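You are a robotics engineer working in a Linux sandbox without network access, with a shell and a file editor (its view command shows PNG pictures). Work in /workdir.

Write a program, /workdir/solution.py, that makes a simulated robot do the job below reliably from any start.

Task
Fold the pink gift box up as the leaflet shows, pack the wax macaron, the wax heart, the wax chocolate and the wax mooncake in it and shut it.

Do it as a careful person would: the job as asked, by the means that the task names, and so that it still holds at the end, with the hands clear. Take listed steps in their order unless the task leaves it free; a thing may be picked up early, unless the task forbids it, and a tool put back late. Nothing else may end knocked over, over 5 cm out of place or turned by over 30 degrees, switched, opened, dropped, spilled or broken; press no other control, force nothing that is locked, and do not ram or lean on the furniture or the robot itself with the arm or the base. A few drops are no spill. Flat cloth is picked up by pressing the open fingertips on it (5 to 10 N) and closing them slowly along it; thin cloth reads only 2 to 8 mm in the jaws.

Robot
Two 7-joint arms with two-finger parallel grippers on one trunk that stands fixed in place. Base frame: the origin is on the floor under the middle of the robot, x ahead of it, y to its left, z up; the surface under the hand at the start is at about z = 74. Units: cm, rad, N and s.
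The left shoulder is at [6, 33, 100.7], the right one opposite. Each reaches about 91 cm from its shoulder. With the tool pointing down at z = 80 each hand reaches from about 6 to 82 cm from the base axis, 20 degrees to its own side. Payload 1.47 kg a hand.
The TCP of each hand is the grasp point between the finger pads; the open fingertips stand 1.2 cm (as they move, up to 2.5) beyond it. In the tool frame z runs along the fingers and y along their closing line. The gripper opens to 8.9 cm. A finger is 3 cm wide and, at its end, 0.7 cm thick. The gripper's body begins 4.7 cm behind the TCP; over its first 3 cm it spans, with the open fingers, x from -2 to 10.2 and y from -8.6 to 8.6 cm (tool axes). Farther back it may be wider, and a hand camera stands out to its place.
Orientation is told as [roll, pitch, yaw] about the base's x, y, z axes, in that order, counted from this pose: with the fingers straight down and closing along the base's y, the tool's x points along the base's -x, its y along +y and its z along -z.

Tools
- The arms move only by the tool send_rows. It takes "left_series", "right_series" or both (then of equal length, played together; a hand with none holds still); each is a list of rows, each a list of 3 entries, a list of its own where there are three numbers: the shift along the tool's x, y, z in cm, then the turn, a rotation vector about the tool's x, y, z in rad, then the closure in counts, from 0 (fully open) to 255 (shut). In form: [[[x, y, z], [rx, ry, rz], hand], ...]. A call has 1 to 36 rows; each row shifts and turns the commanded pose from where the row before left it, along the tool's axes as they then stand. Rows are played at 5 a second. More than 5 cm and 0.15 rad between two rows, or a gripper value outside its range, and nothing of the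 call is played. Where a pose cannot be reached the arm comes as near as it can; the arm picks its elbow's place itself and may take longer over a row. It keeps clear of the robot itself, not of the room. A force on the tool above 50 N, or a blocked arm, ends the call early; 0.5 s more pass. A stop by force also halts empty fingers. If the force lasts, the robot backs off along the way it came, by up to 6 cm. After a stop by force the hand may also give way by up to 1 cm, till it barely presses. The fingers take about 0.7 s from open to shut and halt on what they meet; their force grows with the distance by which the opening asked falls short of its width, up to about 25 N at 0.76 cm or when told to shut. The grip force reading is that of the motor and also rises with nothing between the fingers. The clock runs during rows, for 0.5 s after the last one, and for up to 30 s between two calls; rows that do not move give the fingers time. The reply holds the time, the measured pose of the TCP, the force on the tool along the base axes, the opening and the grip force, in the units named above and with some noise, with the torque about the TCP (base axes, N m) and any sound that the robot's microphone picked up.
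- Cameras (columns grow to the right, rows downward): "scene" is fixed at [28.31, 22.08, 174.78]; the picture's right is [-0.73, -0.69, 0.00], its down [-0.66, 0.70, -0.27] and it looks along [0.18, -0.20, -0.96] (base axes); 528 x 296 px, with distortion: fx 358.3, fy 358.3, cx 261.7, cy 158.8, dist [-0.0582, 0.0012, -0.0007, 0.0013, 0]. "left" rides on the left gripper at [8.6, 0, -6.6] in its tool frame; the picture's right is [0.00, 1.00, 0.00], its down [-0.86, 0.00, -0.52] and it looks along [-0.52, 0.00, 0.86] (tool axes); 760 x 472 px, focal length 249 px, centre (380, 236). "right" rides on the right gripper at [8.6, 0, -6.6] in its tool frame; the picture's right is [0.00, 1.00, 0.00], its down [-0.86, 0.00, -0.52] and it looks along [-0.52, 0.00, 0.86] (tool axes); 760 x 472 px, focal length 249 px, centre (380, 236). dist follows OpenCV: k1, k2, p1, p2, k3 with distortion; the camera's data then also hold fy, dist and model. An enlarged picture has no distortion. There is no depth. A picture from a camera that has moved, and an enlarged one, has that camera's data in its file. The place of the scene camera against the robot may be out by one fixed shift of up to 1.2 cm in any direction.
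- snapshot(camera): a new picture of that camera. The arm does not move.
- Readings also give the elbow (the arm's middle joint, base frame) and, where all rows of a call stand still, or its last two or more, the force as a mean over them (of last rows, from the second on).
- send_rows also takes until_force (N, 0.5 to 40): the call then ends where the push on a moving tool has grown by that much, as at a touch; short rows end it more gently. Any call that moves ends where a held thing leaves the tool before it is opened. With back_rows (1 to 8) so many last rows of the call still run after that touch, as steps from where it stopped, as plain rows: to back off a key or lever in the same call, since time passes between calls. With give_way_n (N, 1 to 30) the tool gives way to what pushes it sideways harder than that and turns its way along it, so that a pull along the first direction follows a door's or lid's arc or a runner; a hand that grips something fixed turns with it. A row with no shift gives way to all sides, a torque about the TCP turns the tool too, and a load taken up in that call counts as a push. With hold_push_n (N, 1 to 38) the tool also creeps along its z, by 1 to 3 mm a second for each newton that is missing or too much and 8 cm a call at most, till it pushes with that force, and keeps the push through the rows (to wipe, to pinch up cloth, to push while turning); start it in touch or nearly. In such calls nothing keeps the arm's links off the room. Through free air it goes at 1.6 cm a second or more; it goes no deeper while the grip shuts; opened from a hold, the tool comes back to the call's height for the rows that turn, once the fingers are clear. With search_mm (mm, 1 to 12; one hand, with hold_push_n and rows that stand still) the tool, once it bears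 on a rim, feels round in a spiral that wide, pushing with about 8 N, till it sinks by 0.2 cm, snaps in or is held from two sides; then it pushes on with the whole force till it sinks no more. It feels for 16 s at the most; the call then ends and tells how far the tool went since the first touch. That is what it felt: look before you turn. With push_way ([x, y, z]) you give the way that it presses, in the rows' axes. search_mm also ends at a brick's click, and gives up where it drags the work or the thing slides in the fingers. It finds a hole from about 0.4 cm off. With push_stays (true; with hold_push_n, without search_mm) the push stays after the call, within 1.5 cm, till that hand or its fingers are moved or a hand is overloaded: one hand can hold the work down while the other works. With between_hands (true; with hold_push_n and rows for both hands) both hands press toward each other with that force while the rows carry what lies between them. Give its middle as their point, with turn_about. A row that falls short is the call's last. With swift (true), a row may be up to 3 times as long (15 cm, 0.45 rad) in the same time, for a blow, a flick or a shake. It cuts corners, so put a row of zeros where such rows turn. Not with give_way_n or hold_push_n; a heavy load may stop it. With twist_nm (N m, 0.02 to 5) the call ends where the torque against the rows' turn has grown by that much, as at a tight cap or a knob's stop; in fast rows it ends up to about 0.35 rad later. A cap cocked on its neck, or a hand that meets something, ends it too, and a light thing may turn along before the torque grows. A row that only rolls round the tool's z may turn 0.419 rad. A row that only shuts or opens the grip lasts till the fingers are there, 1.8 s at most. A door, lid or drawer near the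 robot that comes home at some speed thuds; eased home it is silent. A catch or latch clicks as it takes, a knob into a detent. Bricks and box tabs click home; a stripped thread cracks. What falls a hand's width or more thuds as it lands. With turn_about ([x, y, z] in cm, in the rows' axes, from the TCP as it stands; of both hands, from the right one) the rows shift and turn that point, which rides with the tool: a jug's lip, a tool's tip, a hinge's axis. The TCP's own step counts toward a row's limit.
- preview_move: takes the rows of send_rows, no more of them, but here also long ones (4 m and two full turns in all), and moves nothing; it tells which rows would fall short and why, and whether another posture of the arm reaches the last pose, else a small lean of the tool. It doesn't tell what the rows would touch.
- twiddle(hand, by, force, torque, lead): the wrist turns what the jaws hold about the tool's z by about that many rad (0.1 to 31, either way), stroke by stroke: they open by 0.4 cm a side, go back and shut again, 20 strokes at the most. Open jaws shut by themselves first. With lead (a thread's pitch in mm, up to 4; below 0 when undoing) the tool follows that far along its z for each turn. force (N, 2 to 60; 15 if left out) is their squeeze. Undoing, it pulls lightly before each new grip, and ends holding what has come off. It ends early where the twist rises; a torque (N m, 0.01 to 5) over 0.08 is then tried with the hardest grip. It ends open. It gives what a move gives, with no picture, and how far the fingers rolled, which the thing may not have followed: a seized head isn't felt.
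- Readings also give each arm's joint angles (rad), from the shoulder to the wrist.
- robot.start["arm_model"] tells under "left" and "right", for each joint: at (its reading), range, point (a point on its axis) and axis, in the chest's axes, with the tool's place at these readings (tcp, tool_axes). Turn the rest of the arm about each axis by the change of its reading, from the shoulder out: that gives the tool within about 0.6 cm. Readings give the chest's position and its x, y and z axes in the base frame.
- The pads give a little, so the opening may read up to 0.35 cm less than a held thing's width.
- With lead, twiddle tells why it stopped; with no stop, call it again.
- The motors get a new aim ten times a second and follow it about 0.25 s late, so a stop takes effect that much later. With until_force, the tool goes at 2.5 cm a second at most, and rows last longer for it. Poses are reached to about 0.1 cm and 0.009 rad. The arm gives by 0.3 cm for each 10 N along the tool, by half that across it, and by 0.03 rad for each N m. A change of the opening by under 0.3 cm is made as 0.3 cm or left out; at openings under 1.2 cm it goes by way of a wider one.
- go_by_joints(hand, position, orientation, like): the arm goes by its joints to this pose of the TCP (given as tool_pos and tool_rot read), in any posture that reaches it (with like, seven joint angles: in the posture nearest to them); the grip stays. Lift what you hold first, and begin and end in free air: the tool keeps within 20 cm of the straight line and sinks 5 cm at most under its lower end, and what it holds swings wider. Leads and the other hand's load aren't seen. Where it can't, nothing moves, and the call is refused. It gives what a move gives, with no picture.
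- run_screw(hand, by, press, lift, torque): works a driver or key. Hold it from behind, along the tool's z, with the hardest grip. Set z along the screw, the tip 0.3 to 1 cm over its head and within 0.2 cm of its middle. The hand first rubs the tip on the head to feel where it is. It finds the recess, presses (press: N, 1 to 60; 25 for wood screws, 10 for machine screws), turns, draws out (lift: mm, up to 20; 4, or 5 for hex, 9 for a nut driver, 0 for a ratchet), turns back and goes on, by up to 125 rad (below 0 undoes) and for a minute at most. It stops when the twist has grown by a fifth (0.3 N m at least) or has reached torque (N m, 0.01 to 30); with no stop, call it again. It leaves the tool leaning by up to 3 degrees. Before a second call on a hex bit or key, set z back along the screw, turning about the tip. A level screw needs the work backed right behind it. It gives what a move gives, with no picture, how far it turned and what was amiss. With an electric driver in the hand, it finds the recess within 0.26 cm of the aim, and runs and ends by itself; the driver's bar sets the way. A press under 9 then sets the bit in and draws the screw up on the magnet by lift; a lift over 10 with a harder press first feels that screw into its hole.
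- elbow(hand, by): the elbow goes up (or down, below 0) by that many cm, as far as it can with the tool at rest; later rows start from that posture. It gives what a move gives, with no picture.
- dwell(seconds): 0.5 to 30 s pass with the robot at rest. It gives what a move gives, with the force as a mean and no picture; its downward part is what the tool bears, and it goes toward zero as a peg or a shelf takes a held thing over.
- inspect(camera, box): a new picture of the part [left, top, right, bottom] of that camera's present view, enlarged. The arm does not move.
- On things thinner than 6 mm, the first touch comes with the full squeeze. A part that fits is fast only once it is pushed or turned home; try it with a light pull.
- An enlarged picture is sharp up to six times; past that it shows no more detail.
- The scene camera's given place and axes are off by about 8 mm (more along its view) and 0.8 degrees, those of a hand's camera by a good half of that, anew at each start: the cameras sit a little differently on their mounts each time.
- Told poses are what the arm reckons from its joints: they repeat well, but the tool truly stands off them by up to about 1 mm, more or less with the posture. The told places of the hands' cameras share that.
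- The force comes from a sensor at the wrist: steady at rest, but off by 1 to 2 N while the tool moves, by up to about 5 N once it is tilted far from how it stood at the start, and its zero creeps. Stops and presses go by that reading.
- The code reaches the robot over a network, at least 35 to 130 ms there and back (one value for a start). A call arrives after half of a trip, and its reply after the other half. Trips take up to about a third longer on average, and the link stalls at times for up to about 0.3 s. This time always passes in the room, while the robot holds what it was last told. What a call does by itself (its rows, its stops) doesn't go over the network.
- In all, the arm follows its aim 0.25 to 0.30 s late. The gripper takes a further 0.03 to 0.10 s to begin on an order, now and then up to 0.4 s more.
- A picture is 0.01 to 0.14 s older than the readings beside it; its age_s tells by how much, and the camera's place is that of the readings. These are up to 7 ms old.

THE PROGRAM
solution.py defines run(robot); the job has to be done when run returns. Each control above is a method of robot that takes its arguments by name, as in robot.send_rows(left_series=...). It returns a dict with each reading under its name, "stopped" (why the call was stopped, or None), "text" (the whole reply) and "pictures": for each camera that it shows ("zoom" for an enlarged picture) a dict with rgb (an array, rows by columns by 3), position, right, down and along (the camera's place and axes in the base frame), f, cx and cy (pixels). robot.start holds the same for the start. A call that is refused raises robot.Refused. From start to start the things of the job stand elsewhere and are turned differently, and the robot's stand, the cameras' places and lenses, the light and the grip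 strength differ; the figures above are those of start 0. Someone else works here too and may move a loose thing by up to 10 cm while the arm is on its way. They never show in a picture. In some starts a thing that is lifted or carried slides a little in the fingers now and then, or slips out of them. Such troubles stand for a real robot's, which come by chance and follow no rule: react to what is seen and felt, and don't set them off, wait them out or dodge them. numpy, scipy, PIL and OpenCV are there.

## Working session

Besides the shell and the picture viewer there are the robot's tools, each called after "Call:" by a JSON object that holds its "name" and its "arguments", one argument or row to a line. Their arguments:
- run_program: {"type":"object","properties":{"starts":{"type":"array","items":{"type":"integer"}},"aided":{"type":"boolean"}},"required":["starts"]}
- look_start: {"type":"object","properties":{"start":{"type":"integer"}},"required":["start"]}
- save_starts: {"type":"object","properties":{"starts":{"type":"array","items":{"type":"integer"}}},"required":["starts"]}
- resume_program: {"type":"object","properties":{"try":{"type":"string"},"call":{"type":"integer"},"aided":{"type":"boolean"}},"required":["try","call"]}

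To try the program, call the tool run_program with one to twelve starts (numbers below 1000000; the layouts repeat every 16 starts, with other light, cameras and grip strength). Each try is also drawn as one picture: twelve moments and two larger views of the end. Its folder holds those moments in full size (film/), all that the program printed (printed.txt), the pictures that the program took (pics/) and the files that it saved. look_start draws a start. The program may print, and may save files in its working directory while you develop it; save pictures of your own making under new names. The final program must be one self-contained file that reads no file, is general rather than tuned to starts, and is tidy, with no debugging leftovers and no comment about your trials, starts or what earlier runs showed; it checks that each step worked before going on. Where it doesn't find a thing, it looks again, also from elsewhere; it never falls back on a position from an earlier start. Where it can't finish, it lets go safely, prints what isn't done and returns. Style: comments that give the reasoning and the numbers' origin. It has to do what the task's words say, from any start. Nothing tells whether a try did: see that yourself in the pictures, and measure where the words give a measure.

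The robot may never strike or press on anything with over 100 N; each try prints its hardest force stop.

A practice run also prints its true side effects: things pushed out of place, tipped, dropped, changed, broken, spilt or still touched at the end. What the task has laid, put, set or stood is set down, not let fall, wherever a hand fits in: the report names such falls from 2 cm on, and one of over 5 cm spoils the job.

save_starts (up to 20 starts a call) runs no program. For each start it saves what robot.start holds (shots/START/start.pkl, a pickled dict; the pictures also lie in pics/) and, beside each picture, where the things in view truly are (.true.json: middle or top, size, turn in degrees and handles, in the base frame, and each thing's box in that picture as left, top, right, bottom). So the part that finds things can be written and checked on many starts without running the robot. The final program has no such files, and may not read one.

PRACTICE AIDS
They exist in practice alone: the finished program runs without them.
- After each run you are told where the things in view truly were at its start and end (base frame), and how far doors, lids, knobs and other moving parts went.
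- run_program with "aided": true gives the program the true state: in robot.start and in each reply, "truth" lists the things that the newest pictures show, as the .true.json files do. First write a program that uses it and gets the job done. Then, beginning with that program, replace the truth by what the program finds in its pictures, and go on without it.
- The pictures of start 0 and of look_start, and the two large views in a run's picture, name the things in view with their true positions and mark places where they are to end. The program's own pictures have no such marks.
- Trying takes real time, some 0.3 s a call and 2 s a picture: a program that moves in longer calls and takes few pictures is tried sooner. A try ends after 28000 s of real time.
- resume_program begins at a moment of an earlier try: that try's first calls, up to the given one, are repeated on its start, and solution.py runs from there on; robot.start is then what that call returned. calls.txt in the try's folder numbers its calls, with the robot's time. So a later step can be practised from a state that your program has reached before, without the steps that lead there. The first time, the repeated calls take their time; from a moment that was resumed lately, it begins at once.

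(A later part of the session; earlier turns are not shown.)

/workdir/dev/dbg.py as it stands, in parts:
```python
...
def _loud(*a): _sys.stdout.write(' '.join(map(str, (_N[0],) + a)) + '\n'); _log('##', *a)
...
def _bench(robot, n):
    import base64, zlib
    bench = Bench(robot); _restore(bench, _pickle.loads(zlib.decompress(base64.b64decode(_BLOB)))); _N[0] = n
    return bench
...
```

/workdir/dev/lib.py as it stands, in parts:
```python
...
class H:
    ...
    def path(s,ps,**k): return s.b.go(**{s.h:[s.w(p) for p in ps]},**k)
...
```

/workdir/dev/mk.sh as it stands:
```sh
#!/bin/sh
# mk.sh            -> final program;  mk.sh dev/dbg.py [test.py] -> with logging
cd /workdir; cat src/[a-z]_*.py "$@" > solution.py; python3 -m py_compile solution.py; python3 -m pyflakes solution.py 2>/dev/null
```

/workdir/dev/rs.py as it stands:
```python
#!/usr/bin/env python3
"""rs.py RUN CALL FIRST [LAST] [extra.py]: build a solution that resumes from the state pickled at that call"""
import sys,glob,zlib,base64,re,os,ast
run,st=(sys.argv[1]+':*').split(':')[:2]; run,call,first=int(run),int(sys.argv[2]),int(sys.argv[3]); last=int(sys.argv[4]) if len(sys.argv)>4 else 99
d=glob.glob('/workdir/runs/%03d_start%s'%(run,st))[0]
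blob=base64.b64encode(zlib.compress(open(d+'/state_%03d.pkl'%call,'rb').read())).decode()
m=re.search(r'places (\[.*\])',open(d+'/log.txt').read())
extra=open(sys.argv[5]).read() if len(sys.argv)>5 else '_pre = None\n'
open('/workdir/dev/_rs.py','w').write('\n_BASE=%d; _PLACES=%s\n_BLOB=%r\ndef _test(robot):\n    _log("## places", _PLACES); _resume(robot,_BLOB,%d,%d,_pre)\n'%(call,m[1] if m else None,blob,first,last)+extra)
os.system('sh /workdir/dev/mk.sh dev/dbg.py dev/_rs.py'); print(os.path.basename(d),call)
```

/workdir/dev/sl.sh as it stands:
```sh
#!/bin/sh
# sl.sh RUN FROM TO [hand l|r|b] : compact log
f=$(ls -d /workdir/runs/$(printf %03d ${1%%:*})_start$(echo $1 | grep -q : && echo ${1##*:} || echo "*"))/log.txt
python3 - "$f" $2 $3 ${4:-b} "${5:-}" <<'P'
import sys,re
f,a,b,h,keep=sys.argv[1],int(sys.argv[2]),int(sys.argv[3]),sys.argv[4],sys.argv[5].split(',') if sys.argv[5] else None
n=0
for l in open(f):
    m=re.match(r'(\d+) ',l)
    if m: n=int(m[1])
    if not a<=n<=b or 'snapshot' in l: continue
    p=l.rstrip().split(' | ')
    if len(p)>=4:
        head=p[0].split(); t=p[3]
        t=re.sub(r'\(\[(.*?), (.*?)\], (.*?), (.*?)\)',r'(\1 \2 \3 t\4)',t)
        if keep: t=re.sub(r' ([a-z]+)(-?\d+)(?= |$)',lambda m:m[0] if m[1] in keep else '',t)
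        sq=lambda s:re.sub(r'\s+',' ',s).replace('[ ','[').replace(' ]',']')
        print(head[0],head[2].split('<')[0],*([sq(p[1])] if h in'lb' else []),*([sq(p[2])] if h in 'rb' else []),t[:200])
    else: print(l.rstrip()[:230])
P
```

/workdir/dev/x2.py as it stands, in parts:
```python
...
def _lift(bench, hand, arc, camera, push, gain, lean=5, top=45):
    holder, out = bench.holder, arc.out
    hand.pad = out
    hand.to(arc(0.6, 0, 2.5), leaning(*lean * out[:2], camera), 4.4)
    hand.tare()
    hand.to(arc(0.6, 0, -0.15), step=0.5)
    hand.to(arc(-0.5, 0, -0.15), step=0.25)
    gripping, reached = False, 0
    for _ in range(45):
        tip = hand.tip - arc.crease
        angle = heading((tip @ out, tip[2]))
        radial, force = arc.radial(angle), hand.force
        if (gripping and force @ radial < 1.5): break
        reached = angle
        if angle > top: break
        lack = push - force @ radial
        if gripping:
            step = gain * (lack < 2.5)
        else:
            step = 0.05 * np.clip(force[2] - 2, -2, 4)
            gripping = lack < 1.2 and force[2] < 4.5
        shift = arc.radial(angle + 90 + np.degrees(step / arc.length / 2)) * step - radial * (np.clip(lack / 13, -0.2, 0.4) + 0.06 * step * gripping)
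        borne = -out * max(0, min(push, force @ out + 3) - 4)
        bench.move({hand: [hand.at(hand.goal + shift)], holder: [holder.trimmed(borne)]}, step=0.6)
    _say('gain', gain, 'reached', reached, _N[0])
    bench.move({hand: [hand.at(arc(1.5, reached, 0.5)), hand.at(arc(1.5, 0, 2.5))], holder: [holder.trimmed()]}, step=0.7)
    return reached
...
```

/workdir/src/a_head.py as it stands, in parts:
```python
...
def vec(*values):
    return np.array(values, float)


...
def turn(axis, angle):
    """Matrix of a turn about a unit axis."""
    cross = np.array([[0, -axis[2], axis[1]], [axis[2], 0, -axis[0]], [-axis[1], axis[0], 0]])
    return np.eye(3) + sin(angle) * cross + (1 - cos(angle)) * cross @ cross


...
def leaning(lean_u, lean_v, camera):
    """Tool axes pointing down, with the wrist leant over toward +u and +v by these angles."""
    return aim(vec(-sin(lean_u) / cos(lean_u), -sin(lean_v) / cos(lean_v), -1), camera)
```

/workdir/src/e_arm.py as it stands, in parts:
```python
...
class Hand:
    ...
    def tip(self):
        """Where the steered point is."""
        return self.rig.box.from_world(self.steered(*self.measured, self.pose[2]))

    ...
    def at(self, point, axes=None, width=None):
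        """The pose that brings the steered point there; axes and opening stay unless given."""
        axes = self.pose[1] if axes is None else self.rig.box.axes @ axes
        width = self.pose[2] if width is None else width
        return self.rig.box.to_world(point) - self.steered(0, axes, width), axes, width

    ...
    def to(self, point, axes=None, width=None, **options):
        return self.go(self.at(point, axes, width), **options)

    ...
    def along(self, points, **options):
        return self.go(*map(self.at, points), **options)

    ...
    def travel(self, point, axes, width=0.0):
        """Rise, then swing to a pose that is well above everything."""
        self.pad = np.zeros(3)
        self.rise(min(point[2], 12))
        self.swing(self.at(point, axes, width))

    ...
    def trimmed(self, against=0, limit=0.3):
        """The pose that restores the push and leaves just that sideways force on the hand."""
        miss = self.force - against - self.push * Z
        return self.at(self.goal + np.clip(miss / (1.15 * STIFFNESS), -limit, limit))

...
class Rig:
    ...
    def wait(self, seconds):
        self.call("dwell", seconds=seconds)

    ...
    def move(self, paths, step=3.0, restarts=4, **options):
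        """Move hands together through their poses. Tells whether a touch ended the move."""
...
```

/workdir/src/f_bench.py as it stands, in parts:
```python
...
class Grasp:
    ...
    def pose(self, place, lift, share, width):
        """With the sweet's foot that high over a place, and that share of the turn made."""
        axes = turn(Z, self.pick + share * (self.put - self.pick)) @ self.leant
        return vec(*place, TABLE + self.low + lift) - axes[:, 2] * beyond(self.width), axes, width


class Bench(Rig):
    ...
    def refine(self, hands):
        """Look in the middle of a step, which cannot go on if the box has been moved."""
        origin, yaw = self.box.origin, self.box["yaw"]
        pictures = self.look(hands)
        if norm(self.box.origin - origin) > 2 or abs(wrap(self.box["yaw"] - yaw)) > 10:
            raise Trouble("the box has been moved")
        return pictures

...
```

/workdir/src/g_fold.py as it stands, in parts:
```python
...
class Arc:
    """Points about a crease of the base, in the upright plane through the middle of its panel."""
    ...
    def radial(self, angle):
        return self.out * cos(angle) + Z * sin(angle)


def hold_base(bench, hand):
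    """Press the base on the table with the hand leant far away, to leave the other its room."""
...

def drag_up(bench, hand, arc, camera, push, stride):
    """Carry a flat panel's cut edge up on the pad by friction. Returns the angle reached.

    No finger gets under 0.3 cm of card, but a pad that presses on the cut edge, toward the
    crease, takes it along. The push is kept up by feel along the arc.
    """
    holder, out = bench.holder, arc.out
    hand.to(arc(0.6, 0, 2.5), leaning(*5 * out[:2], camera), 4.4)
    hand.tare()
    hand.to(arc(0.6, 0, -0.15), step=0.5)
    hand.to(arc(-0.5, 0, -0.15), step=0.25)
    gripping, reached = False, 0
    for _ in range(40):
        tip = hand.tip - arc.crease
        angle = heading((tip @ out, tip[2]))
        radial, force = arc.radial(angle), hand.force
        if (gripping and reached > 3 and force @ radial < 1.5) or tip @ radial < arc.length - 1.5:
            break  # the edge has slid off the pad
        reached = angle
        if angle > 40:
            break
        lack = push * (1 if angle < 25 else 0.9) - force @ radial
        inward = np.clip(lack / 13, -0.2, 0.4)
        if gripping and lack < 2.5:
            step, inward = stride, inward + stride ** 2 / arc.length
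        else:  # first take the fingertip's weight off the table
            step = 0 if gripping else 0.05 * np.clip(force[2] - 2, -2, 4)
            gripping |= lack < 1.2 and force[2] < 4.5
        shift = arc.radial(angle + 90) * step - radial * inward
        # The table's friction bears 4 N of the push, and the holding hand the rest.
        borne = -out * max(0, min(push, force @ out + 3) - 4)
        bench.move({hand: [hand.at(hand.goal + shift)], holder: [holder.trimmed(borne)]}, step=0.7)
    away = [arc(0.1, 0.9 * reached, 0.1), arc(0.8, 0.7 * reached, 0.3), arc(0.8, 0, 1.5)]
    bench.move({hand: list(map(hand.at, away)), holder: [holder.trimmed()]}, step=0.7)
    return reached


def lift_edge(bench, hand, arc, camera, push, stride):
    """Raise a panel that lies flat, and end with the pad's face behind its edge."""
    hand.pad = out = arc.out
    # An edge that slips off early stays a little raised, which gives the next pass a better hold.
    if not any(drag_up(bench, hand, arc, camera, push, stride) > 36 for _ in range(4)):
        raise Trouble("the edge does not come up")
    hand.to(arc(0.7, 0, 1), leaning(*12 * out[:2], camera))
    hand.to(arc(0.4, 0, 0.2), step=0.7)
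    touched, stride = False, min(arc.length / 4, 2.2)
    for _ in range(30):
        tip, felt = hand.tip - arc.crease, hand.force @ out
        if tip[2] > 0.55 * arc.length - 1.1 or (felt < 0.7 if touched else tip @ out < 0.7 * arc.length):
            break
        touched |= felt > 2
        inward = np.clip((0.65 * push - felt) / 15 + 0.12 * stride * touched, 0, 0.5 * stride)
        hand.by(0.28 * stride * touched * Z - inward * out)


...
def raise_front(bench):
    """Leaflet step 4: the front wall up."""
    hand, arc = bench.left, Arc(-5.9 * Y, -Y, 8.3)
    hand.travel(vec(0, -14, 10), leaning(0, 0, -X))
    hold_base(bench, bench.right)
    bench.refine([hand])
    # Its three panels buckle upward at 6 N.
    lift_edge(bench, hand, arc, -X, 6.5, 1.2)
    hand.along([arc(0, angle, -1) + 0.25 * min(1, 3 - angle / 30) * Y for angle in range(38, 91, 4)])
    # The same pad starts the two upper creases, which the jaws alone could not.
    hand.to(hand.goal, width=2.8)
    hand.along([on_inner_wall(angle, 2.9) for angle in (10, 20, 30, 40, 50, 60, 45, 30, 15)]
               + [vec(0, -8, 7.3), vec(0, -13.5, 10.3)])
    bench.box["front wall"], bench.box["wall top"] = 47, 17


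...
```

```bash
cd /workdir && ls runs/075_start7/*.pkl && grep -n 'drag_up' runs/075_start8/log.txt | sed -n '/^2[0-9][0-9]:2[1-9]/,$p' | head -0; sh dev/sl.sh 75:8 215 400 l fw,wt,iw | grep -v 'bear_down\|swing\|press:\|:1205\|:1207\|:1208' | cut -c1-110 | head -90
```

```text
runs/075_start7/looks.pkl
runs/075_start7/state_014.pkl
runs/075_start7/state_027.pkl
runs/075_start7/state_049.pkl
runs/075_start7/state_062.pkl
runs/075_start7/state_075.pkl
runs/075_start7/state_088.pkl
runs/075_start7/state_101.pkl
runs/075_start7/state_114.pkl
runs/075_start7/state_127.pkl
runs/075_start7/state_140.pkl
runs/075_start7/state_153.pkl
runs/075_start7/state_159.pkl
runs/075_start7/state_161.pkl
runs/075_start7/state_165.pkl
runs/075_start7/state_169.pkl
runs/075_start7/state_246.pkl
runs/075_start7/state_259.pkl
runs/075_start7/state_306.pkl
runs/075_start7/state_370.pkl
runs/075_start7/state_434.pkl
runs/075_start7/state_499.pkl
runs/075_start7/state_564.pkl
215 wait:784 l [4.74 -2.97 0.68] F[-0.6 0. 0.5] w0.00 (52.7 0.0 177.0 t0)
216 fold_ears:1309 l [-0.02 -12.97 12.06] F[-0.5 -0. 0.2] w0.00 (52.7 0.0 177.0 t0)
217 rise:699 l [-0.03 -12.95 12.03] F[-0.2 0.1 0.1] w0.00 (52.5 -0.2 177.0 t0)
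## look 221 stand_by:952 s0.94 [52.43 -0.13 -3.71] err [-0.07  0.07 -0.71] fs79/79 ns79/78 fbe88/88 ffe90/87 n
look 224 hold_base:1194<raise_front:1326 s0.92 [52.3  -0.28 -3.71] err [-0.2  -0.08 -0.71]
look 232 raise_front:1327 s0.85 [52.53 -0.14 -3.47] err [-0.07 -0.04 -0.47]
236 drag_up:1229 l [-0.05 -14.05 0.05] F[-0.4 -5.9 2.5] w4.52 (52.6 -0.1 177.0 t0)
237 drag_up:1229 l [-0.04 -14.03 0.05] F[0.5 -6.7 1.5] w4.56 (52.6 -0.1 177.0 t0)
238 drag_up:1229 l [-0.04 -13.92 1.19] F[-1.1 -6.6 0.1] w4.52 (52.6 -0.1 177.0 t0) fw4 wt4 iw3
239 drag_up:1229 l [-0.02 -13.62 2.33] F[-1.1 -6.4 0.6] w4.52 (52.6 -0.1 177.0 t0) fw9 wt8 iw7
240 drag_up:1229 l [0.01 -13.06 3.42] F[1. -7.1 1.5] w4.56 (52.6 -0.1 177.0 t0) fw13 wt12 iw11
241 drag_up:1229 l [-0. -11.93 4.51] F[-0.1 -0.3 0.2] w4.40 (52.6 -0.1 177.0 t0)
242 drag_up:1231 l [0.08 -15. 1.52] F[0.2 0. 0.1] w4.40 (52.6 -0.1 177.0 t0)
246 drag_up:1229 l [-0.04 -14.04 0.06] F[-0.6 -6. 2.7] w4.52 (52.6 -0.1 177.0 t0)
247 drag_up:1229 l [-0.03 -14.04 0.06] F[-1.3 -6.2 1.1] w4.52 (52.6 -0.1 177.0 t0)
248 drag_up:1229 l [-0.04 -13.91 1.2] F[-0.6 -7.3 1.1] w4.56 (52.6 -0.1 177.0 t0) fw5 wt4 iw3
249 drag_up:1229 l [-0.04 -13.62 2.3] F[-0.9 -6.9 1.] w4.56 (52.6 -0.2 177.0 t0) fw9 wt8 iw6
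250 drag_up:1229 l [-0.01 -13.1 3.46] F[-0.1 -6.4 1.2] w4.52 (52.6 -0.2 177.0 t0) fw14 wt12 iw10
251 drag_up:1229 l [0.06 -12.01 4.54] F[-0.5 -0.7 0.6] w4.40 (52.6 -0.2 177.0 t0)
252 drag_up:1231 l [0.04 -14.96 1.52] F[0. 0. 0.3] w4.40 (52.6 -0.2 177.0 t0)
256 drag_up:1229 l [-0.07 -14.04 0.05] F[-0.7 -6. 2.5] w4.52 (52.6 -0.2 177.0 t0)
257 drag_up:1229 l [-0.08 -14.04 0.04] F[-1.3 -6. 0.8] w4.52 (52.6 -0.2 177.0 t0)
258 drag_up:1229 l [-0.03 -13.92 1.13] F[-1.3 -7.1 0.3] w4.56 (52.5 -0.2 177.0 t0) fw5 wt3 iw2
259 drag_up:1229 l [-0.03 -13.58 2.38] F[-1.2 -7.2 1.1] w4.56 (52.5 -0.2 177.0 t0) fw9 wt8 iw6
260 drag_up:1229 l [-0.02 -13.1 3.49] F[0.7 -6.7 1.5] w4.56 (52.5 -0.2 177.0 t0) fw14 wt12 iw10
261 drag_up:1229 l [0.02 -12.03 4.52] F[0.3 -0.5 0.] w4.40 (52.5 -0.2 177.0 t0)
262 drag_up:1231 l [0.05 -15.05 1.56] F[-0.1 0.3 0.1] w4.40 (52.5 -0.2 177.0 t0)
266 drag_up:1229 l [-0.05 -14.04 0.05] F[-1.4 -5.8 1.2] w4.52 (52.5 -0.2 177.0 t0)
267 drag_up:1229 l [-0.05 -14.02 0.05] F[1. -7.1 3.8] w4.56 (52.5 -0.2 177.0 t0)
268 drag_up:1229 l [-0.03 -13.93 1.14] F[-1.4 -6.3 0.5] w4.52 (52.5 -0.2 177.0 t0) fw5 wt3 iw2
269 drag_up:1229 l [-0.02 -13.63 2.26] F[-1. -6.9 0.8] w4.56 (52.5 -0.2 177.0 t0) fw9 wt7 iw6
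270 drag_up:1229 l [-0.01 -13.12 3.45] F[-0.2 -6.4 1.1] w4.52 (52.5 -0.2 177.0 t0) fw14 wt12 iw10
271 drag_up:1229 l [-0. -11.94 4.42] F[-0.2 -0.5 0.4] w4.40 (52.5 -0.2 177.0 t0)
272 drag_up:1231 l [0.04 -15. 1.56] F[-0.1 -0.1 0.2] w4.40 (52.5 -0.2 177.0 t0)
## Trying again, since the edge does not come up
273 rise:699 l [-0.02 -14.98 1.56] F[-0.3 -0. 0.] w4.40 (52.2 -0.3 177.0 t0)
274 grip:648 l [-0.01 -15.75 1.74] F[0. 0. -0.] w5.92 (52.2 -0.3 177.0 t0)
275 let_go:1715 l [0.01 -16.32 7.71] F[-0. 0.1 0.] w5.92 (52.2 -0.3 177.0 t0)
276 let_go:1715 l [0. -16.29 7.72] F[-0. 0.2 0.] w5.92 (52.2 -0.3 177.0 t0)
277 rise:699 l [0.01 -16.3 7.72] F[0.1 0.1 0.] w5.92 (52.2 -0.3 177.0 t0)
278 rise:699 l [-0. -16.3 7.71] F[-0.1 0.1 -0.2] w5.92 (52.2 -0.3 177.0 t0)
280 rise:699 l [0.03 -16.26 9.98] F[0.1 -0.1 0.1] w5.92 (52.2 -0.3 177.0 t0)
281 rise:699 l [0.07 -13.36 12.01] F[0. 0. -0.2] w5.92 (52.2 -0.3 177.0 t0)
## look 285 stand_by:952 s0.95 [52.1  -0.31 -3.24] err [-0.1  -0.01 -0.24] fw1/1 wt0/0 iw0/-1
look 288 hold_base:1194<raise_front:1326 s0.91 [51.98 -0.44 -3.3 ] err [-0.22 -0.14 -0.3 ]
look 296 raise_front:1327 s0.84 [52.22 -0.27 -3.  ] err [-0.08  0.03 -0.  ]
300 drag_up:1229 l [-0.07 -13.97 0.06] F[-1.1 -6. 1.] w4.52 (52.3 -0.3 177.0 t0)
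301 drag_up:1229 l [-0.07 -13.96 0.05] F[-0.2 -6.5 2.8] w4.56 (52.3 -0.3 177.0 t0)
302 drag_up:1229 l [-0.05 -13.89 1.08] F[-0.9 -7.6 0.3] w4.56 (52.2 -0.3 177.0 t0) fw5 wt3 iw2
303 drag_up:1229 l [-0.03 -13.57 2.33] F[0.8 -7. 1.2] w4.56 (52.2 -0.3 177.0 t0) fw10 wt8 iw6
304 drag_up:1229 l [-0.02 -13.11 3.37] F[-0.2 -6.9 1.1] w4.56 (52.2 -0.3 177.0 t0) fw14 wt12 iw10
305 drag_up:1229 l [0.02 -12.06 4.51] F[0.6 -0.1 0.] w4.40 (52.2 -0.3 177.0 t0)
306 drag_up:1231 l [0.03 -14.98 1.47] F[0.6 0. 0.2] w4.40 (52.2 -0.3 177.0 t0)
310 drag_up:1229 l [-0.06 -13.98 0.05] F[-0.6 -5.8 3.] w4.52 (52.2 -0.3 177.0 t0)
311 drag_up:1229 l [-0.06 -13.98 0.05] F[-1.1 -5.7 1.2] w4.52 (52.2 -0.3 177.0 t0)
312 drag_up:1229 l [-0.07 -13.84 1.23] F[-1. -7.9 0.6] w4.56 (52.2 -0.3 177.0 t0) fw5 wt4 iw2
313 drag_up:1229 l [-0.06 -13.52 2.4] F[-0.6 -7. 1.] w4.56 (52.2 -0.3 177.0 t0) fw10 wt8 iw6
314 drag_up:1229 l [-0.08 -13.02 3.51] F[-0.4 -6.8 1.5] w4.56 (52.2 -0.3 177.0 t0) fw15 wt12 iw10
315 drag_up:1229 l [0.01 -12.01 4.48] F[-0.1 -0.1 0.1] w4.40 (52.2 -0.3 177.0 t0)
316 drag_up:1231 l [0. -14.95 1.49] F[-0.1 0.1 0.] w4.40 (52.2 -0.3 177.0 t0)
320 drag_up:1229 l [-0.09 -14. 0.08] F[-1. -6. 2.8] w4.52 (52.2 -0.3 177.0 t0)
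321 drag_up:1229 l [-0.08 -13.98 0.07] F[1.2 -6.9 4.1] w4.56 (52.2 -0.3 177.0 t0)
322 drag_up:1229 l [-0.06 -13.86 1.12] F[-1.1 -6.8 0.5] w4.52 (52.2 -0.3 177.0 t0) fw5 wt3 iw2
323 drag_up:1229 l [-0.08 -13.56 2.31] F[-0.7 -7.4 1.1] w4.56 (52.2 -0.4 177.0 t0) fw10 wt8 iw6
324 drag_up:1229 l [-0.09 -13.08 3.43] F[-0.8 -6.4 1.3] w4.52 (52.2 -0.4 177.0 t0) fw15 wt11 iw9
325 drag_up:1229 l [-0.06 -12.04 4.55] F[-0.2 -0.1 0.2] w4.40 (52.2 -0.4 177.0 t0)
326 drag_up:1231 l [0.05 -14.99 1.49] F[-0.1 -0. 0.1] w4.40 (52.2 -0.4 177.0 t0)
330 drag_up:1229 l [-0.09 -13.97 0.06] F[-0.6 -5.8 3.] w4.52 (52.2 -0.4 177.0 t0)
331 drag_up:1229 l [-0.08 -13.97 0.06] F[-0.5 -5.9 2.8] w4.52 (52.2 -0.4 177.0 t0)
332 drag_up:1229 l [-0.07 -13.88 1.15] F[-1. -7.4 0.4] w4.56 (52.2 -0.4 177.0 t0) fw6 wt3 iw2
333 drag_up:1229 l [-0.07 -13.56 2.31] F[-0.4 -8. 1.3] w4.56 (52.2 -0.4 177.0 t0) fw10 wt8 iw6
334 drag_up:1229 l [-0.04 -13.07 3.47] F[-0.7 -6.3 1.2] w4.52 (52.2 -0.4 177.0 t0) fw15 wt11 iw9
335 drag_up:1229 l [0.03 -12. 4.48] F[-0. 0.2 0.1] w4.40 (52.2 -0.4 177.0 t0)
336 drag_up:1231 l [0.04 -14.99 1.48] F[0. -0.2 0.1] w4.40 (52.2 -0.4 177.0 t0)
## Trying again, since the edge does not come up
337 rise:699 l [0.02 -14.98 1.48] F[0. -0.2 0.1] w4.40 (51.8 -0.5 177.0 t0) fw2
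338 grip:648 l [0.02 -15.74 1.7] F[0.1 -0.1 0.1] w5.92 (51.8 -0.5 177.0 t0) fw2
339 let_go:1715 l [-0.04 -16.28 7.71] F[-0.3 -0.1 0.] w5.92 (51.8 -0.5 177.0 t0) fw2
340 let_go:1715 l [-0.03 -16.26 7.66] F[-0.1 -0.1 0.] w5.92 (51.8 -0.5 177.0 t0) fw2
341 rise:699 l [-0.03 -16.27 7.66] F[-0.2 -0.1 0.1] w5.92 (51.8 -0.5 177.0 t0) fw2
342 rise:699 l [-0.03 -16.26 7.67] F[-0.1 -0.1 0.1] w5.92 (51.8 -0.5 177.0 t0) fw2
344 rise:699 l [0.03 -16.38 10.] F[0. -0.1 -0.1] w5.92 (51.8 -0.5 177.0 t0) fw2
345 rise:699 l [-0.01 -13.31 12.] F[0. 0. -0.2] w5.92 (51.8 -0.5 177.0 t0) fw2
## look 349 stand_by:952 s0.94 [51.72 -0.48 -3.13] err [-0.08  0.02 -0.13] fw0/2 wt2/0 iw1/-1
look 352 hold_base:1194<raise_front:1326 s0.92 [51.57 -0.61 -3.13] err [-0.23 -0.11 -0.13]
look 360 raise_front:1327 s0.84 [51.8  -0.5  -2.89] err [0.   0.   0.11]
364 drag_up:1229 l [-0.06 -14.05 0.05] F[-1.3 -6.1 1.3] w4.48 (51.8 -0.5 177.0 t0)
365 drag_up:1229 l [-0.05 -14.03 0.05] F[-0.7 -6.3 2.9] w4.52 (51.8 -0.5 177.0 t0)
366 drag_up:1229 l [-0.03 -13.94 1.12] F[-1.1 -7.2 0.1] w4.52 (51.8 -0.5 177.0 t0) fw6 wt3
367 drag_up:1229 l [-0.03 -13.64 2.3] F[-0.6 -7.1 0.8] w4.52 (51.8 -0.5 177.0 t0) fw11 wt8 iw6
```

```bash
cd /workdir && python3 - <<'E'
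import sys; sys.path.insert(0,'/workdir/dev'); from ed import *
sub(G,'def drag_up(bench, hand, arc, camera, push, stride):','def drag_up(bench, hand, arc, camera, push, stride, top=40, wait=0):')
sub(G,'''        if angle > 40:
            break
''','''        if angle > top:
            if wait:
                bench.wait(wait)
            break
''')
E
cat > dev/x1.py <<'E'
_pre=None
def _test(robot):
    b=_bench(robot,_BASE)
    hand, arc = b.left, Arc(-5.9 * Y, -Y, 8.3)
    hand.travel(vec(0, -14, 10), leaning(0, 0, -X))
    hold_base(b, b.right)
    b.refine([hand])
    hand.pad=arc.out
    _loud('r',drag_up(b,hand,arc,-X,6.5,1.2,21,15))
    _loud('r',drag_up(b,hand,arc,-X,6.5,1.2,40,0))
E
python3 dev/rs.py 75:7 306 3 3 dev/x1.py
```

```text
075_start7 306
```

Call:
{"name": "resume_program", "arguments": {
  "try": "075_start7",
  "call": 306,
  "aided": true
}}

```text
start 7: the program ran to its end; ended at 517 s after 31 calls; force stops 0; side effects: sweet box is still touched; picture: runs/081_start7/film.png
truly, at the start (base frame, cm): pink gift box middle [59.1, -0.5, 74.1], turned 164.0 degrees; wax macaron middle [56.3, 20.9, 75.0], turned 23.0 degrees; pink gift box inside top [59.1, -0.7, 74.3], turned 164.0 degrees; wax heart middle [69.5, 28.0, 74.9], turned -59.0 degrees; wax chocolate middle [58.4, -31.8, 74.8], turned 64.0 degrees; wax mooncake middle [75.9, -11.6, 74.9], turned 64.0 degrees; pink gift box lid flap middle [53.1, -21.8, 74.1], turned to 0.0 degrees (shut 90.0, open 0.0); pink gift box right lid wing middle [46.6, -13.1, 74.1], turned to 0.0 degrees (shut 90.0, open 0.0); pink gift box lid middle [55.0, -15.2, 74.1], turned to -0.0 degrees (shut 90.0, open 0.0); pink gift box right back ear middle [47.8, -5.4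, 74.1], turned to 0.0 degrees (shut 90.0, open 0.0); pink gift box back wall middle [57.0, -8.1, 74.1], turned to -0.0 degrees (shut 90.0, open 0.0); pink gift box left lid wing middle [63.2, -17.8, 74.1], turned to 0.0 degrees (shut 90.0, open 0.0); pink gift box left back ear middle [66.2, -10.7, 74.1], turned to 0.0 degrees (shut 90.0, open 0.0); pink gift box right front ear middle [52.1, 9.8, 74.1], turned to -0.0 degrees (shut 90.0, open 0.0); pink gift box right side middle [49.9, 2.1, 74.1], turned to 0.0 degrees (shut 90.0, open 0.0); core pin middle [57.0, 35.5, 77.3], turned -90.0 degrees
truly, at the end (base frame, cm): pink gift box middle [57.4, -4.1, 74.1], turned -179.0 degrees; wax macaron middle [56.3, 20.9, 75.0], turned 23.0 degrees; pink gift box inside top [57.4, -4.3, 74.3], turned -179.0 degrees; wax heart middle [69.5, 28.0, 74.9], turned -59.0 degrees; wax mooncake middle [75.9, -11.6, 74.9], turned 64.0 degrees; pink gift box inner wall middle [57.1, 8.3, 74.2], turned to -0.4 degrees (shut 90.0, open 0.0); pink gift box wall top middle [57.1, 6.1, 74.2], turned to -0.5 degrees (shut 90.0, open 0.0); pink gift box back wall middle [57.5, -12.0, 74.1], turned to 0.2 degrees (shut 90.0, open 0.0); pink gift box left back ear middle [63.3, -9.5, 76.5], turned to 90.2 degrees (shut 90.0, open 0.0); pink gift box right back ear middle [51.7, -9.8, 76.4], turned to 89.2 degrees (shut 90.0, open 0.0); pink gift box front wall middle [57.2, 3.8, 74.2], turned to 0.5 degrees (shut 90.0, open 0.0); pink gift box left side middle [65.4, -3.9, 76.1], turned to 79.1 degrees (shut 90.0, open 0.0); pink gift box right side middle [49.4, -4.3, 76.1], turned to 80.2 degrees (shut 90.0, open 0.0); pink gift box left front ear middle [62.9, 1.6, 76.5], turned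 to 89.3 degrees (shut 90.0, open 0.0); pink gift box right front ear middle [51.6, 1.4, 76.5], turned to 89.0 degrees (shut 90.0, open 0.0); pink gift box lid middle [57.7, -19.3, 74.2], turned to -0.1 degrees (shut 90.0, open 0.0)
truly, parts that move: pink gift box lid flap turns from 90 (shut) to 0 (open) degrees: 0 at the start, 0 to 0.5 on the way, 0.5 at the end; pink gift box right lid wing turns from 90 (shut) to 0 (open) degrees: 0 at the start, 0 to 0.2 on the way, 0.2 at the end; pink gift box lid turns from 90 (shut) to 0 (open) degrees: -0 at the start, -0.1 to -0 on the way, -0.1 at the end; pink gift box right back ear turns from 90 (shut) to 0 (open) degrees: 0 at the start, -27.9 to 152.3 on the way, 89.2 at the end; pink gift box back wall turns from 90 (shut) to 0 (open) degrees: -0 at the start, -0 to 0.2 on the way, 0.2 at the end; pink gift box left lid wing turns from 90 (shut) to 0 (open) degrees: 0 at the start, 0 to 0.4 on the way, 0.3 at the end; pink gift box left back ear turns from 90 (shut) to 0 (open) degrees: 0 at the start, -18.9 to 153.6 on the way, 90.2 at the end; pink gift box right front ear turns from 90 (shut) to 0 (open) degrees: -0 at the start, -27.9 to 152.3 on the way, 89 at the end
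327 r 24.62918018395849
337 r 25.435754909788397
337 end calls 337 clock 516.9 real 47
```

```bash
cd /workdir && sh dev/sl.sh 81 318 400 l fw,wt,iw | cut -c1-120; grep -i 'turns from' -r runs/081_start7/*.txt | head -0; ls runs/081_start7
```

```text
318 drag_up:1205 l [0.01 -14.9 2.53] F[-0.3 -0.5 0.7] w4.40 (57.4 -4.0 -179.0 t0)
319 drag_up:1207 l [-0.04 -14.87 0.04] F[0.7 -0.2 3.4] w4.40 (57.4 -4.0 -179.0 t0)
320 drag_up:1208 l [-0.08 -14.08 0.02] F[0.4 -4.3 4.5] w4.48 (57.4 -4.0 -179.0 t0)
321 drag_up:1231 l [-0.08 -14.06 0.03] F[-0.8 -5.6 1.7] w4.48 (57.4 -4.0 -179.0 t0)
322 drag_up:1231 l [-0.08 -14.05 0.03] F[-0.9 -5.9 1.8] w4.48 (57.4 -4.0 -179.0 t0)
323 drag_up:1231 l [-0.07 -13.97 0.95] F[-0.5 -7.1 0.6] w4.52 (57.4 -4.0 -179.0 t0) fw4 wt3 iw3
324 drag_up:1231 l [-0.05 -13.65 2.22] F[0.2 -6.7 0.9] w4.52 (57.4 -4.0 -179.0 t0) fw9 wt8 iw7
325 drag_up:1231 l [-0.05 -13.16 3.33] F[-0.2 -6.5 1.1] w4.52 (57.4 -4.0 -179.0 t0) fw13 wt12 iw10
326 wait:784 l [-0.05 -13.13 3.35] F[-0.3 -6.2 1.1] w4.52 (57.4 -4.1 -179.0 t0) fw14 wt12 iw10
327 drag_up:1233 l [0.01 -15.17 1.48] F[0.1 -0.3 -0.1] w4.40 (57.4 -4.1 -179.0 t0)
## r 24.62918018395849
328 drag_up:1205 l [0.05 -14.92 2.51] F[-0.3 -0.4 0.2] w4.40 (57.4 -4.1 -179.0 t0)
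329 drag_up:1207 l [-0.02 -14.87 0.06] F[1.1 -0.1 3.6] w4.40 (57.4 -4.1 -179.0 t0)
330 drag_up:1208 l [-0.16 -14.06 0.04] F[0.5 -3.5 4.1] w4.48 (57.4 -4.1 -179.0 t0)
331 drag_up:1231 l [-0.14 -14.03 0.02] F[0.2 -5.8 3.3] w4.52 (57.4 -4.1 -179.0 t0)
332 drag_up:1231 l [-0.14 -14.03 0.02] F[-0.4 -5.9 2.] w4.52 (57.4 -4.1 -179.0 t0)
333 drag_up:1231 l [-0.13 -13.92 1.1] F[-1.4 -7. 0.2] w4.52 (57.4 -4.1 -179.0 t0) fw4 wt4 iw3
334 drag_up:1231 l [-0.13 -13.61 2.21] F[0.5 -7. 0.9] w4.52 (57.4 -4.1 -179.0 t0) fw8 wt8 iw7
335 drag_up:1231 l [-0.09 -13.09 3.42] F[0.1 -6.2 0.9] w4.52 (57.4 -4.1 -179.0 t0) fw14 wt12 iw11
336 drag_up:1231 l [0.03 -11.92 4.48] F[0.1 0.4 -0.3] w4.40 (57.4 -4.1 -179.0 t0)
337 drag_up:1233 l [-0.03 -15.13 1.5] F[0.1 0.3 0.] w4.40 (57.4 -4.1 -179.0 t0)
## r 25.435754909788397
## end calls 337 clock 516.9 real 47
calls.txt
film
film.png
log.txt
looks.pkl
pics
printed.txt
solution.py
```

```bash
cd /workdir && python3 - <<'E'
import sys; sys.path.insert(0,'/workdir/dev'); from ed import *
sub(G,'def drag_up(bench, hand, arc, camera, push, stride, top=40, wait=0):','def drag_up(bench, hand, arc, camera, push, stride, roll):')
sub(G,'''        if angle > top:
            if wait:
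                bench.wait(wait)
            break
''','''        if angle > 40:
            break
''')
sub(G,'''    crease, takes it along. The push is kept up by feel along the arc.
    """
    holder, out = bench.holder, arc.out
    hand.to(arc(0.6, 0, 2.5), leaning(*5 * out[:2], camera), 4.4)
''','''    crease, takes it along. The push is kept up by feel along the arc. With `roll`, one corner
    of the pad takes the edge, and the hand then rolls so that the other comes down behind it.
    """
    holder, out = bench.holder, arc.out
    upright = turn(Z, roll / 4) @ leaning(*5 * out[:2], camera)
    hand.to(arc(0.6, 0, 2.5), upright, 4.4)
''')
sub(G,'''        shift = arc.radial(angle + 90) * step - radial * inward
''','''        rolled = turn(out, roll * np.clip(angle / 12, 0, 1)) @ upright
        corner = 1.4 * (hand.pose[1][:, 0] @ bench.box.axes - rolled[:, 0])  # it is to stay put
        goal = hand.goal + arc.radial(angle + 90) * step - radial * inward + corner
''')
sub(G,'bench.move({hand: [hand.at(hand.goal + shift)], holder: [holder.trimmed(borne)]}, step=0.7)','bench.move({hand: [hand.at(goal, rolled)], holder: [holder.trimmed(borne)]}, step=0.7)')
sub(G,'def lift_edge(bench, hand, arc, camera, push, stride):','def lift_edge(bench, hand, arc, camera, push, stride, roll=0):')
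sub(G,'drag_up(bench, hand, arc, camera, push, stride) > 36','drag_up(bench, hand, arc, camera, push, stride, roll) > 36')
sub(G,'''    # Its three panels buckle upward at 6 N.
    lift_edge(bench, hand, arc, -X, 6.5, 1.2)''','''    # Its three panels curl as they rise, which would tilt the edge off the pad's tip.
    lift_edge(bench, hand, arc, -X, 6.5, 1.2, roll=-15)''')
E
python3 dev/rs.py 75:7 306 3 3
```

```text
075_start7 306
```

Call:
{"name": "resume_program", "arguments": {
  "try": "075_start7",
  "call": 306,
  "aided": true
}}

```text
start 7: the program ran to its end; ended at 518 s after 45 calls; force stops 0; side effects: none; picture: runs/082_start7/film.png
truly, at the start (base frame, cm): pink gift box middle [59.1, -0.5, 74.1], turned 164.0 degrees; wax macaron middle [56.3, 20.9, 75.0], turned 23.0 degrees; pink gift box inside top [59.1, -0.7, 74.3], turned 164.0 degrees; wax heart middle [69.5, 28.0, 74.9], turned -59.0 degrees; wax chocolate middle [58.4, -31.8, 74.8], turned 64.0 degrees; wax mooncake middle [75.9, -11.6, 74.9], turned 64.0 degrees; pink gift box lid flap middle [53.1, -21.8, 74.1], turned to 0.0 degrees (shut 90.0, open 0.0); pink gift box right lid wing middle [46.6, -13.1, 74.1], turned to 0.0 degrees (shut 90.0, open 0.0); pink gift box lid middle [55.0, -15.2, 74.1], turned to -0.0 degrees (shut 90.0, open 0.0); pink gift box right back ear middle [47.8, -5.4, 74.1], turned to 0.0 degrees (shut 90.0, open 0.0); pink gift box back wall middle [57.0, -8.1, 74.1], turned to -0.0 degrees (shut 90.0, open 0.0); pink gift box left lid wing middle [63.2, -17.8, 74.1], turned to 0.0 degrees (shut 90.0, open 0.0); pink gift box left back ear middle [66.2, -10.7, 74.1], turned to 0.0 degrees (shut 90.0, open 0.0); pink gift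 box right front ear middle [52.1, 9.8, 74.1], turned to -0.0 degrees (shut 90.0, open 0.0); pink gift box right side middle [49.9, 2.1, 74.1], turned to 0.0 degrees (shut 90.0, open 0.0); core pin middle [57.0, 35.5, 77.3], turned -90.0 degrees
truly, at the end (base frame, cm): pink gift box middle [57.0, -4.2, 74.2], turned -179.0 degrees; wax macaron middle [56.3, 20.9, 75.0], turned 23.0 degrees; pink gift box inside top [57.0, -4.4, 74.3], turned -179.0 degrees; wax heart middle [69.5, 28.0, 74.9], turned -59.0 degrees; wax chocolate middle [58.6, -32.7, 74.8], turned 0.0 degrees; wax mooncake middle [75.9, -11.6, 74.9], turned 64.0 degrees; pink gift box inner wall middle [56.9, 5.7, 79.3], turned to 1.4 degrees (shut 90.0, open 0.0); pink gift box wall top middle [56.9, 4.6, 77.3], turned to 13.0 degrees (shut 90.0, open 0.0); pink gift box front wall middle [56.9, 3.1, 75.6], turned to 46.7 degrees (shut 90.0, open 0.0); pink gift box left front ear middle [62.6, 1.5, 76.5], turned to 89.4 degrees (shut 90.0, open 0.0); pink gift box right front ear middle [51.3, 1.3, 76.5], turned to 89.0 degrees (shut 90.0, open 0.0); pink gift box left back ear middle [63.0, -9.7, 76.5], turned to 90.2 degrees (shut 90.0, open 0.0); pink gift box lid middle [57.3, -19.4, 74.2], turned to -0.1 degrees (shut 90.0, open 0.0); pink gift box back wall middle [57.2, -12.1, 74.2], turned to 0.1 degrees (shut 90.0, open 0.0); pink gift box right back ear middle [51.3, -9.9, 76.4], turned to 89.2 degrees (shut 90.0, open 0.0); pink gift box left side middle [65.1, -4.1, 76.1], turned to 78.8 degrees (shut 90.0, open 0.0)
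truly, parts that move: pink gift box lid flap turns from 90 (shut) to 0 (open) degrees: 0 at the start, 0 to 0 on the way, 0 at the end; pink gift box right lid wing turns from 90 (shut) to 0 (open) degrees: 0 at the start, 0 to 0.2 on the way, 0.2 at the end; pink gift box lid turns from 90 (shut) to 0 (open) degrees: -0 at the start, -0.1 to -0 on the way, -0.1 at the end; pink gift box right back ear turns from 90 (shut) to 0 (open) degrees: 0 at the start, 0 to 89.3 on the way, 89.2 at the end; pink gift box back wall turns from 90 (shut) to 0 (open) degrees: -0 at the start, -0 to 0.2 on the way, 0.1 at the end; pink gift box left lid wing turns from 90 (shut) to 0 (open) degrees: 0 at the start, 0 to 0.3 on the way, 0.3 at the end; pink gift box left back ear turns from 90 (shut) to 0 (open) degrees: 0 at the start, 0 to 90.3 on the way, 90.2 at the end; pink gift box right front ear turns from 90 (shut) to 0 (open) degrees: -0 at the start, -0 to 89.1 on the way, 89 at the end
351 end calls 351 clock 517.8 real 53
```

```bash
cd /workdir && sh dev/sl.sh 82 318 400 l fw,wt,iw | cut -c1-120
```

```text
look 318 raise_front:1331<_resume:1839 s0.87 [57.59 -4.03  1.44] err [ 0.19 -0.03  0.44]
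319 drag_up:1207 l [0.05 -14.89 2.5] F[-0.4 -0.4 0.8] w4.40 (57.4 -4.0 -179.0 t0)
320 drag_up:1209 l [-0.03 -14.77 0.06] F[1.1 -0.7 3.] w4.40 (57.4 -4.0 -179.0 t0)
321 drag_up:1210 l [-0.03 -14.17 0.03] F[1.2 -5.7 4.5] w4.52 (57.4 -4.0 -179.0 t0)
322 drag_up:1233 l [-0.03 -14.15 0.03] F[0.8 -6.1 3.4] w4.52 (57.4 -4.0 -179.0 t0)
323 drag_up:1233 l [-0.04 -14.16 0.03] F[0.1 -5.9 1.7] w4.48 (57.4 -4.0 -179.0 t0)
324 drag_up:1233 l [-0.03 -14.03 1.14] F[-1. -6.9 -0.1] w4.52 (57.4 -4.0 -179.0 t0) fw4 wt4 iw3
325 drag_up:1233 l [-0.1 -13.66 2.14] F[-0.9 -7.9 1.2] w4.52 (57.4 -4.1 -179.0 t0) fw9 wt8 iw7
326 drag_up:1233 l [-0.11 -13.34 3.11] F[-1.1 -6.5 0.9] w4.52 (57.4 -4.1 -179.0 t0) fw12 wt12 iw10
327 drag_up:1233 l [-0.1 -12.71 4.22] F[-0.7 -7. 1.9] w4.52 (57.4 -4.1 -179.0 t0) fw18 wt15 iw13
328 drag_up:1233 l [-0.1 -11.95 5.26] F[0.5 -6.4 2.8] w4.52 (57.4 -4.1 -179.0 t0) fw27 wt15 iw13
329 drag_up:1235 l [0.04 -15.04 1.53] F[-0.4 0.2 0.] w4.40 (57.4 -4.1 -179.0 t0) fw7
330 lift_edge:1245 l [0.04 -14.97 0.98] F[-0.2 -0.1 0.2] w4.40 (57.4 -4.1 -179.0 t0) fw7
331 lift_edge:1246 l [0.03 -14.63 0.25] F[0. 0.1 -0.1] w4.40 (57.4 -4.1 -179.0 t0) fw7
332 lift_edge:1254 l [0.01 -14.39 0.2] F[-0.3 -0.2 0.1] w4.40 (57.4 -4.1 -179.0 t0) fw7
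333 lift_edge:1254 l [0. -14.17 0.18] F[-0.1 -0.4 0.4] w4.40 (57.4 -4.1 -179.0 t0) fw7
334 lift_edge:1254 l [0.04 -13.95 0.23] F[0.5 -2.1 0.5] w4.44 (57.4 -4.1 -179.0 t0) fw7
335 lift_edge:1254 l [0.04 -13.83 0.76] F[1.1 -4.7 0.4] w4.48 (57.4 -4.1 -179.0 t0) fw11
336 lift_edge:1254 l [0.04 -13.7 1.29] F[1.3 -6.4 0.8] w4.52 (57.4 -4.1 -179.0 t0) fw13
337 lift_edge:1254 l [0. -13.55 1.92] F[1.4 -5.2 1.] w4.48 (57.4 -4.1 -179.0 t0) fw16 wt3 iw2
338 lift_edge:1254 l [0.01 -13.31 2.58] F[1.2 -4.7 0.6] w4.48 (57.4 -4.1 -179.0 t0) fw19 wt5 iw4
339 lift_edge:1254 l [-0.01 -13. 3.15] F[0.9 -4.4 0.7] w4.48 (57.4 -4.1 -179.0 t0) fw22 wt7 iw6
340 lift_edge:1254 l [-0. -12.67 3.7] F[-1.4 -3.1 -0.1] w4.44 (57.4 -4.1 -179.0 t0) fw26 wt8 iw6
341 raise_front:1334 l [0.06 -6.03 7.37] F[-0.5 -1.6 0.5] w4.40 (57.4 -4.1 -179.0 t0) fw84 wt7 iw6
342 raise_front:1336 l [0.08 -6.03 7.38] F[0.5 -1.3 0.8] w2.84 (57.4 -4.1 -179.0 t0) fw85 wt6 iw5
343 raise_front:1337 l [0.11 -13.66 10.37] F[0.1 -0.5 0.5] w2.81 (57.4 -4.1 -179.0 t0) fw47 wt13
344 rise:699 l [0.04 -13.63 10.33] F[-0. -0.5 0.1] w2.81 (57.0 -4.2 -179.0 t0) fw47 wt13
345 rise:699 l [0.03 -13.64 10.33] F[-0.1 -0.5 0.1] w2.81 (57.0 -4.2 -179.0 t0) fw47 wt13
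346 swing:705 l [0.03 -13.64 10.33] F[-0. -0.8 0.] w2.81 (57.0 -4.2 -179.0 t0) fw47 wt13
347 rise:699 l [0.04 -12.28 11.99] F[-0.6 -0.6 0.2] w2.81 (57.0 -4.2 -179.0 t0) fw47 wt13
348 swing:705 l [-0.02 -8.02 11.95] F[0.2 0.2 -0.6] w2.81 (57.0 -4.2 -179.0 t0) fw47 wt13
349 swing:709 l [-0.02 -8.04 12.] F[-0.1 -0.3 0.] w0.00 (57.0 -4.2 -179.0 t0) fw47 wt13
## look 351 stand_by:952<_resume:1839 s0.96 [57.2  -4.16  1.15] err [0.2  0.04 0.15] fw47/47 wt14/13 iw0/1
## end calls 351 clock 517.8 real 53
```

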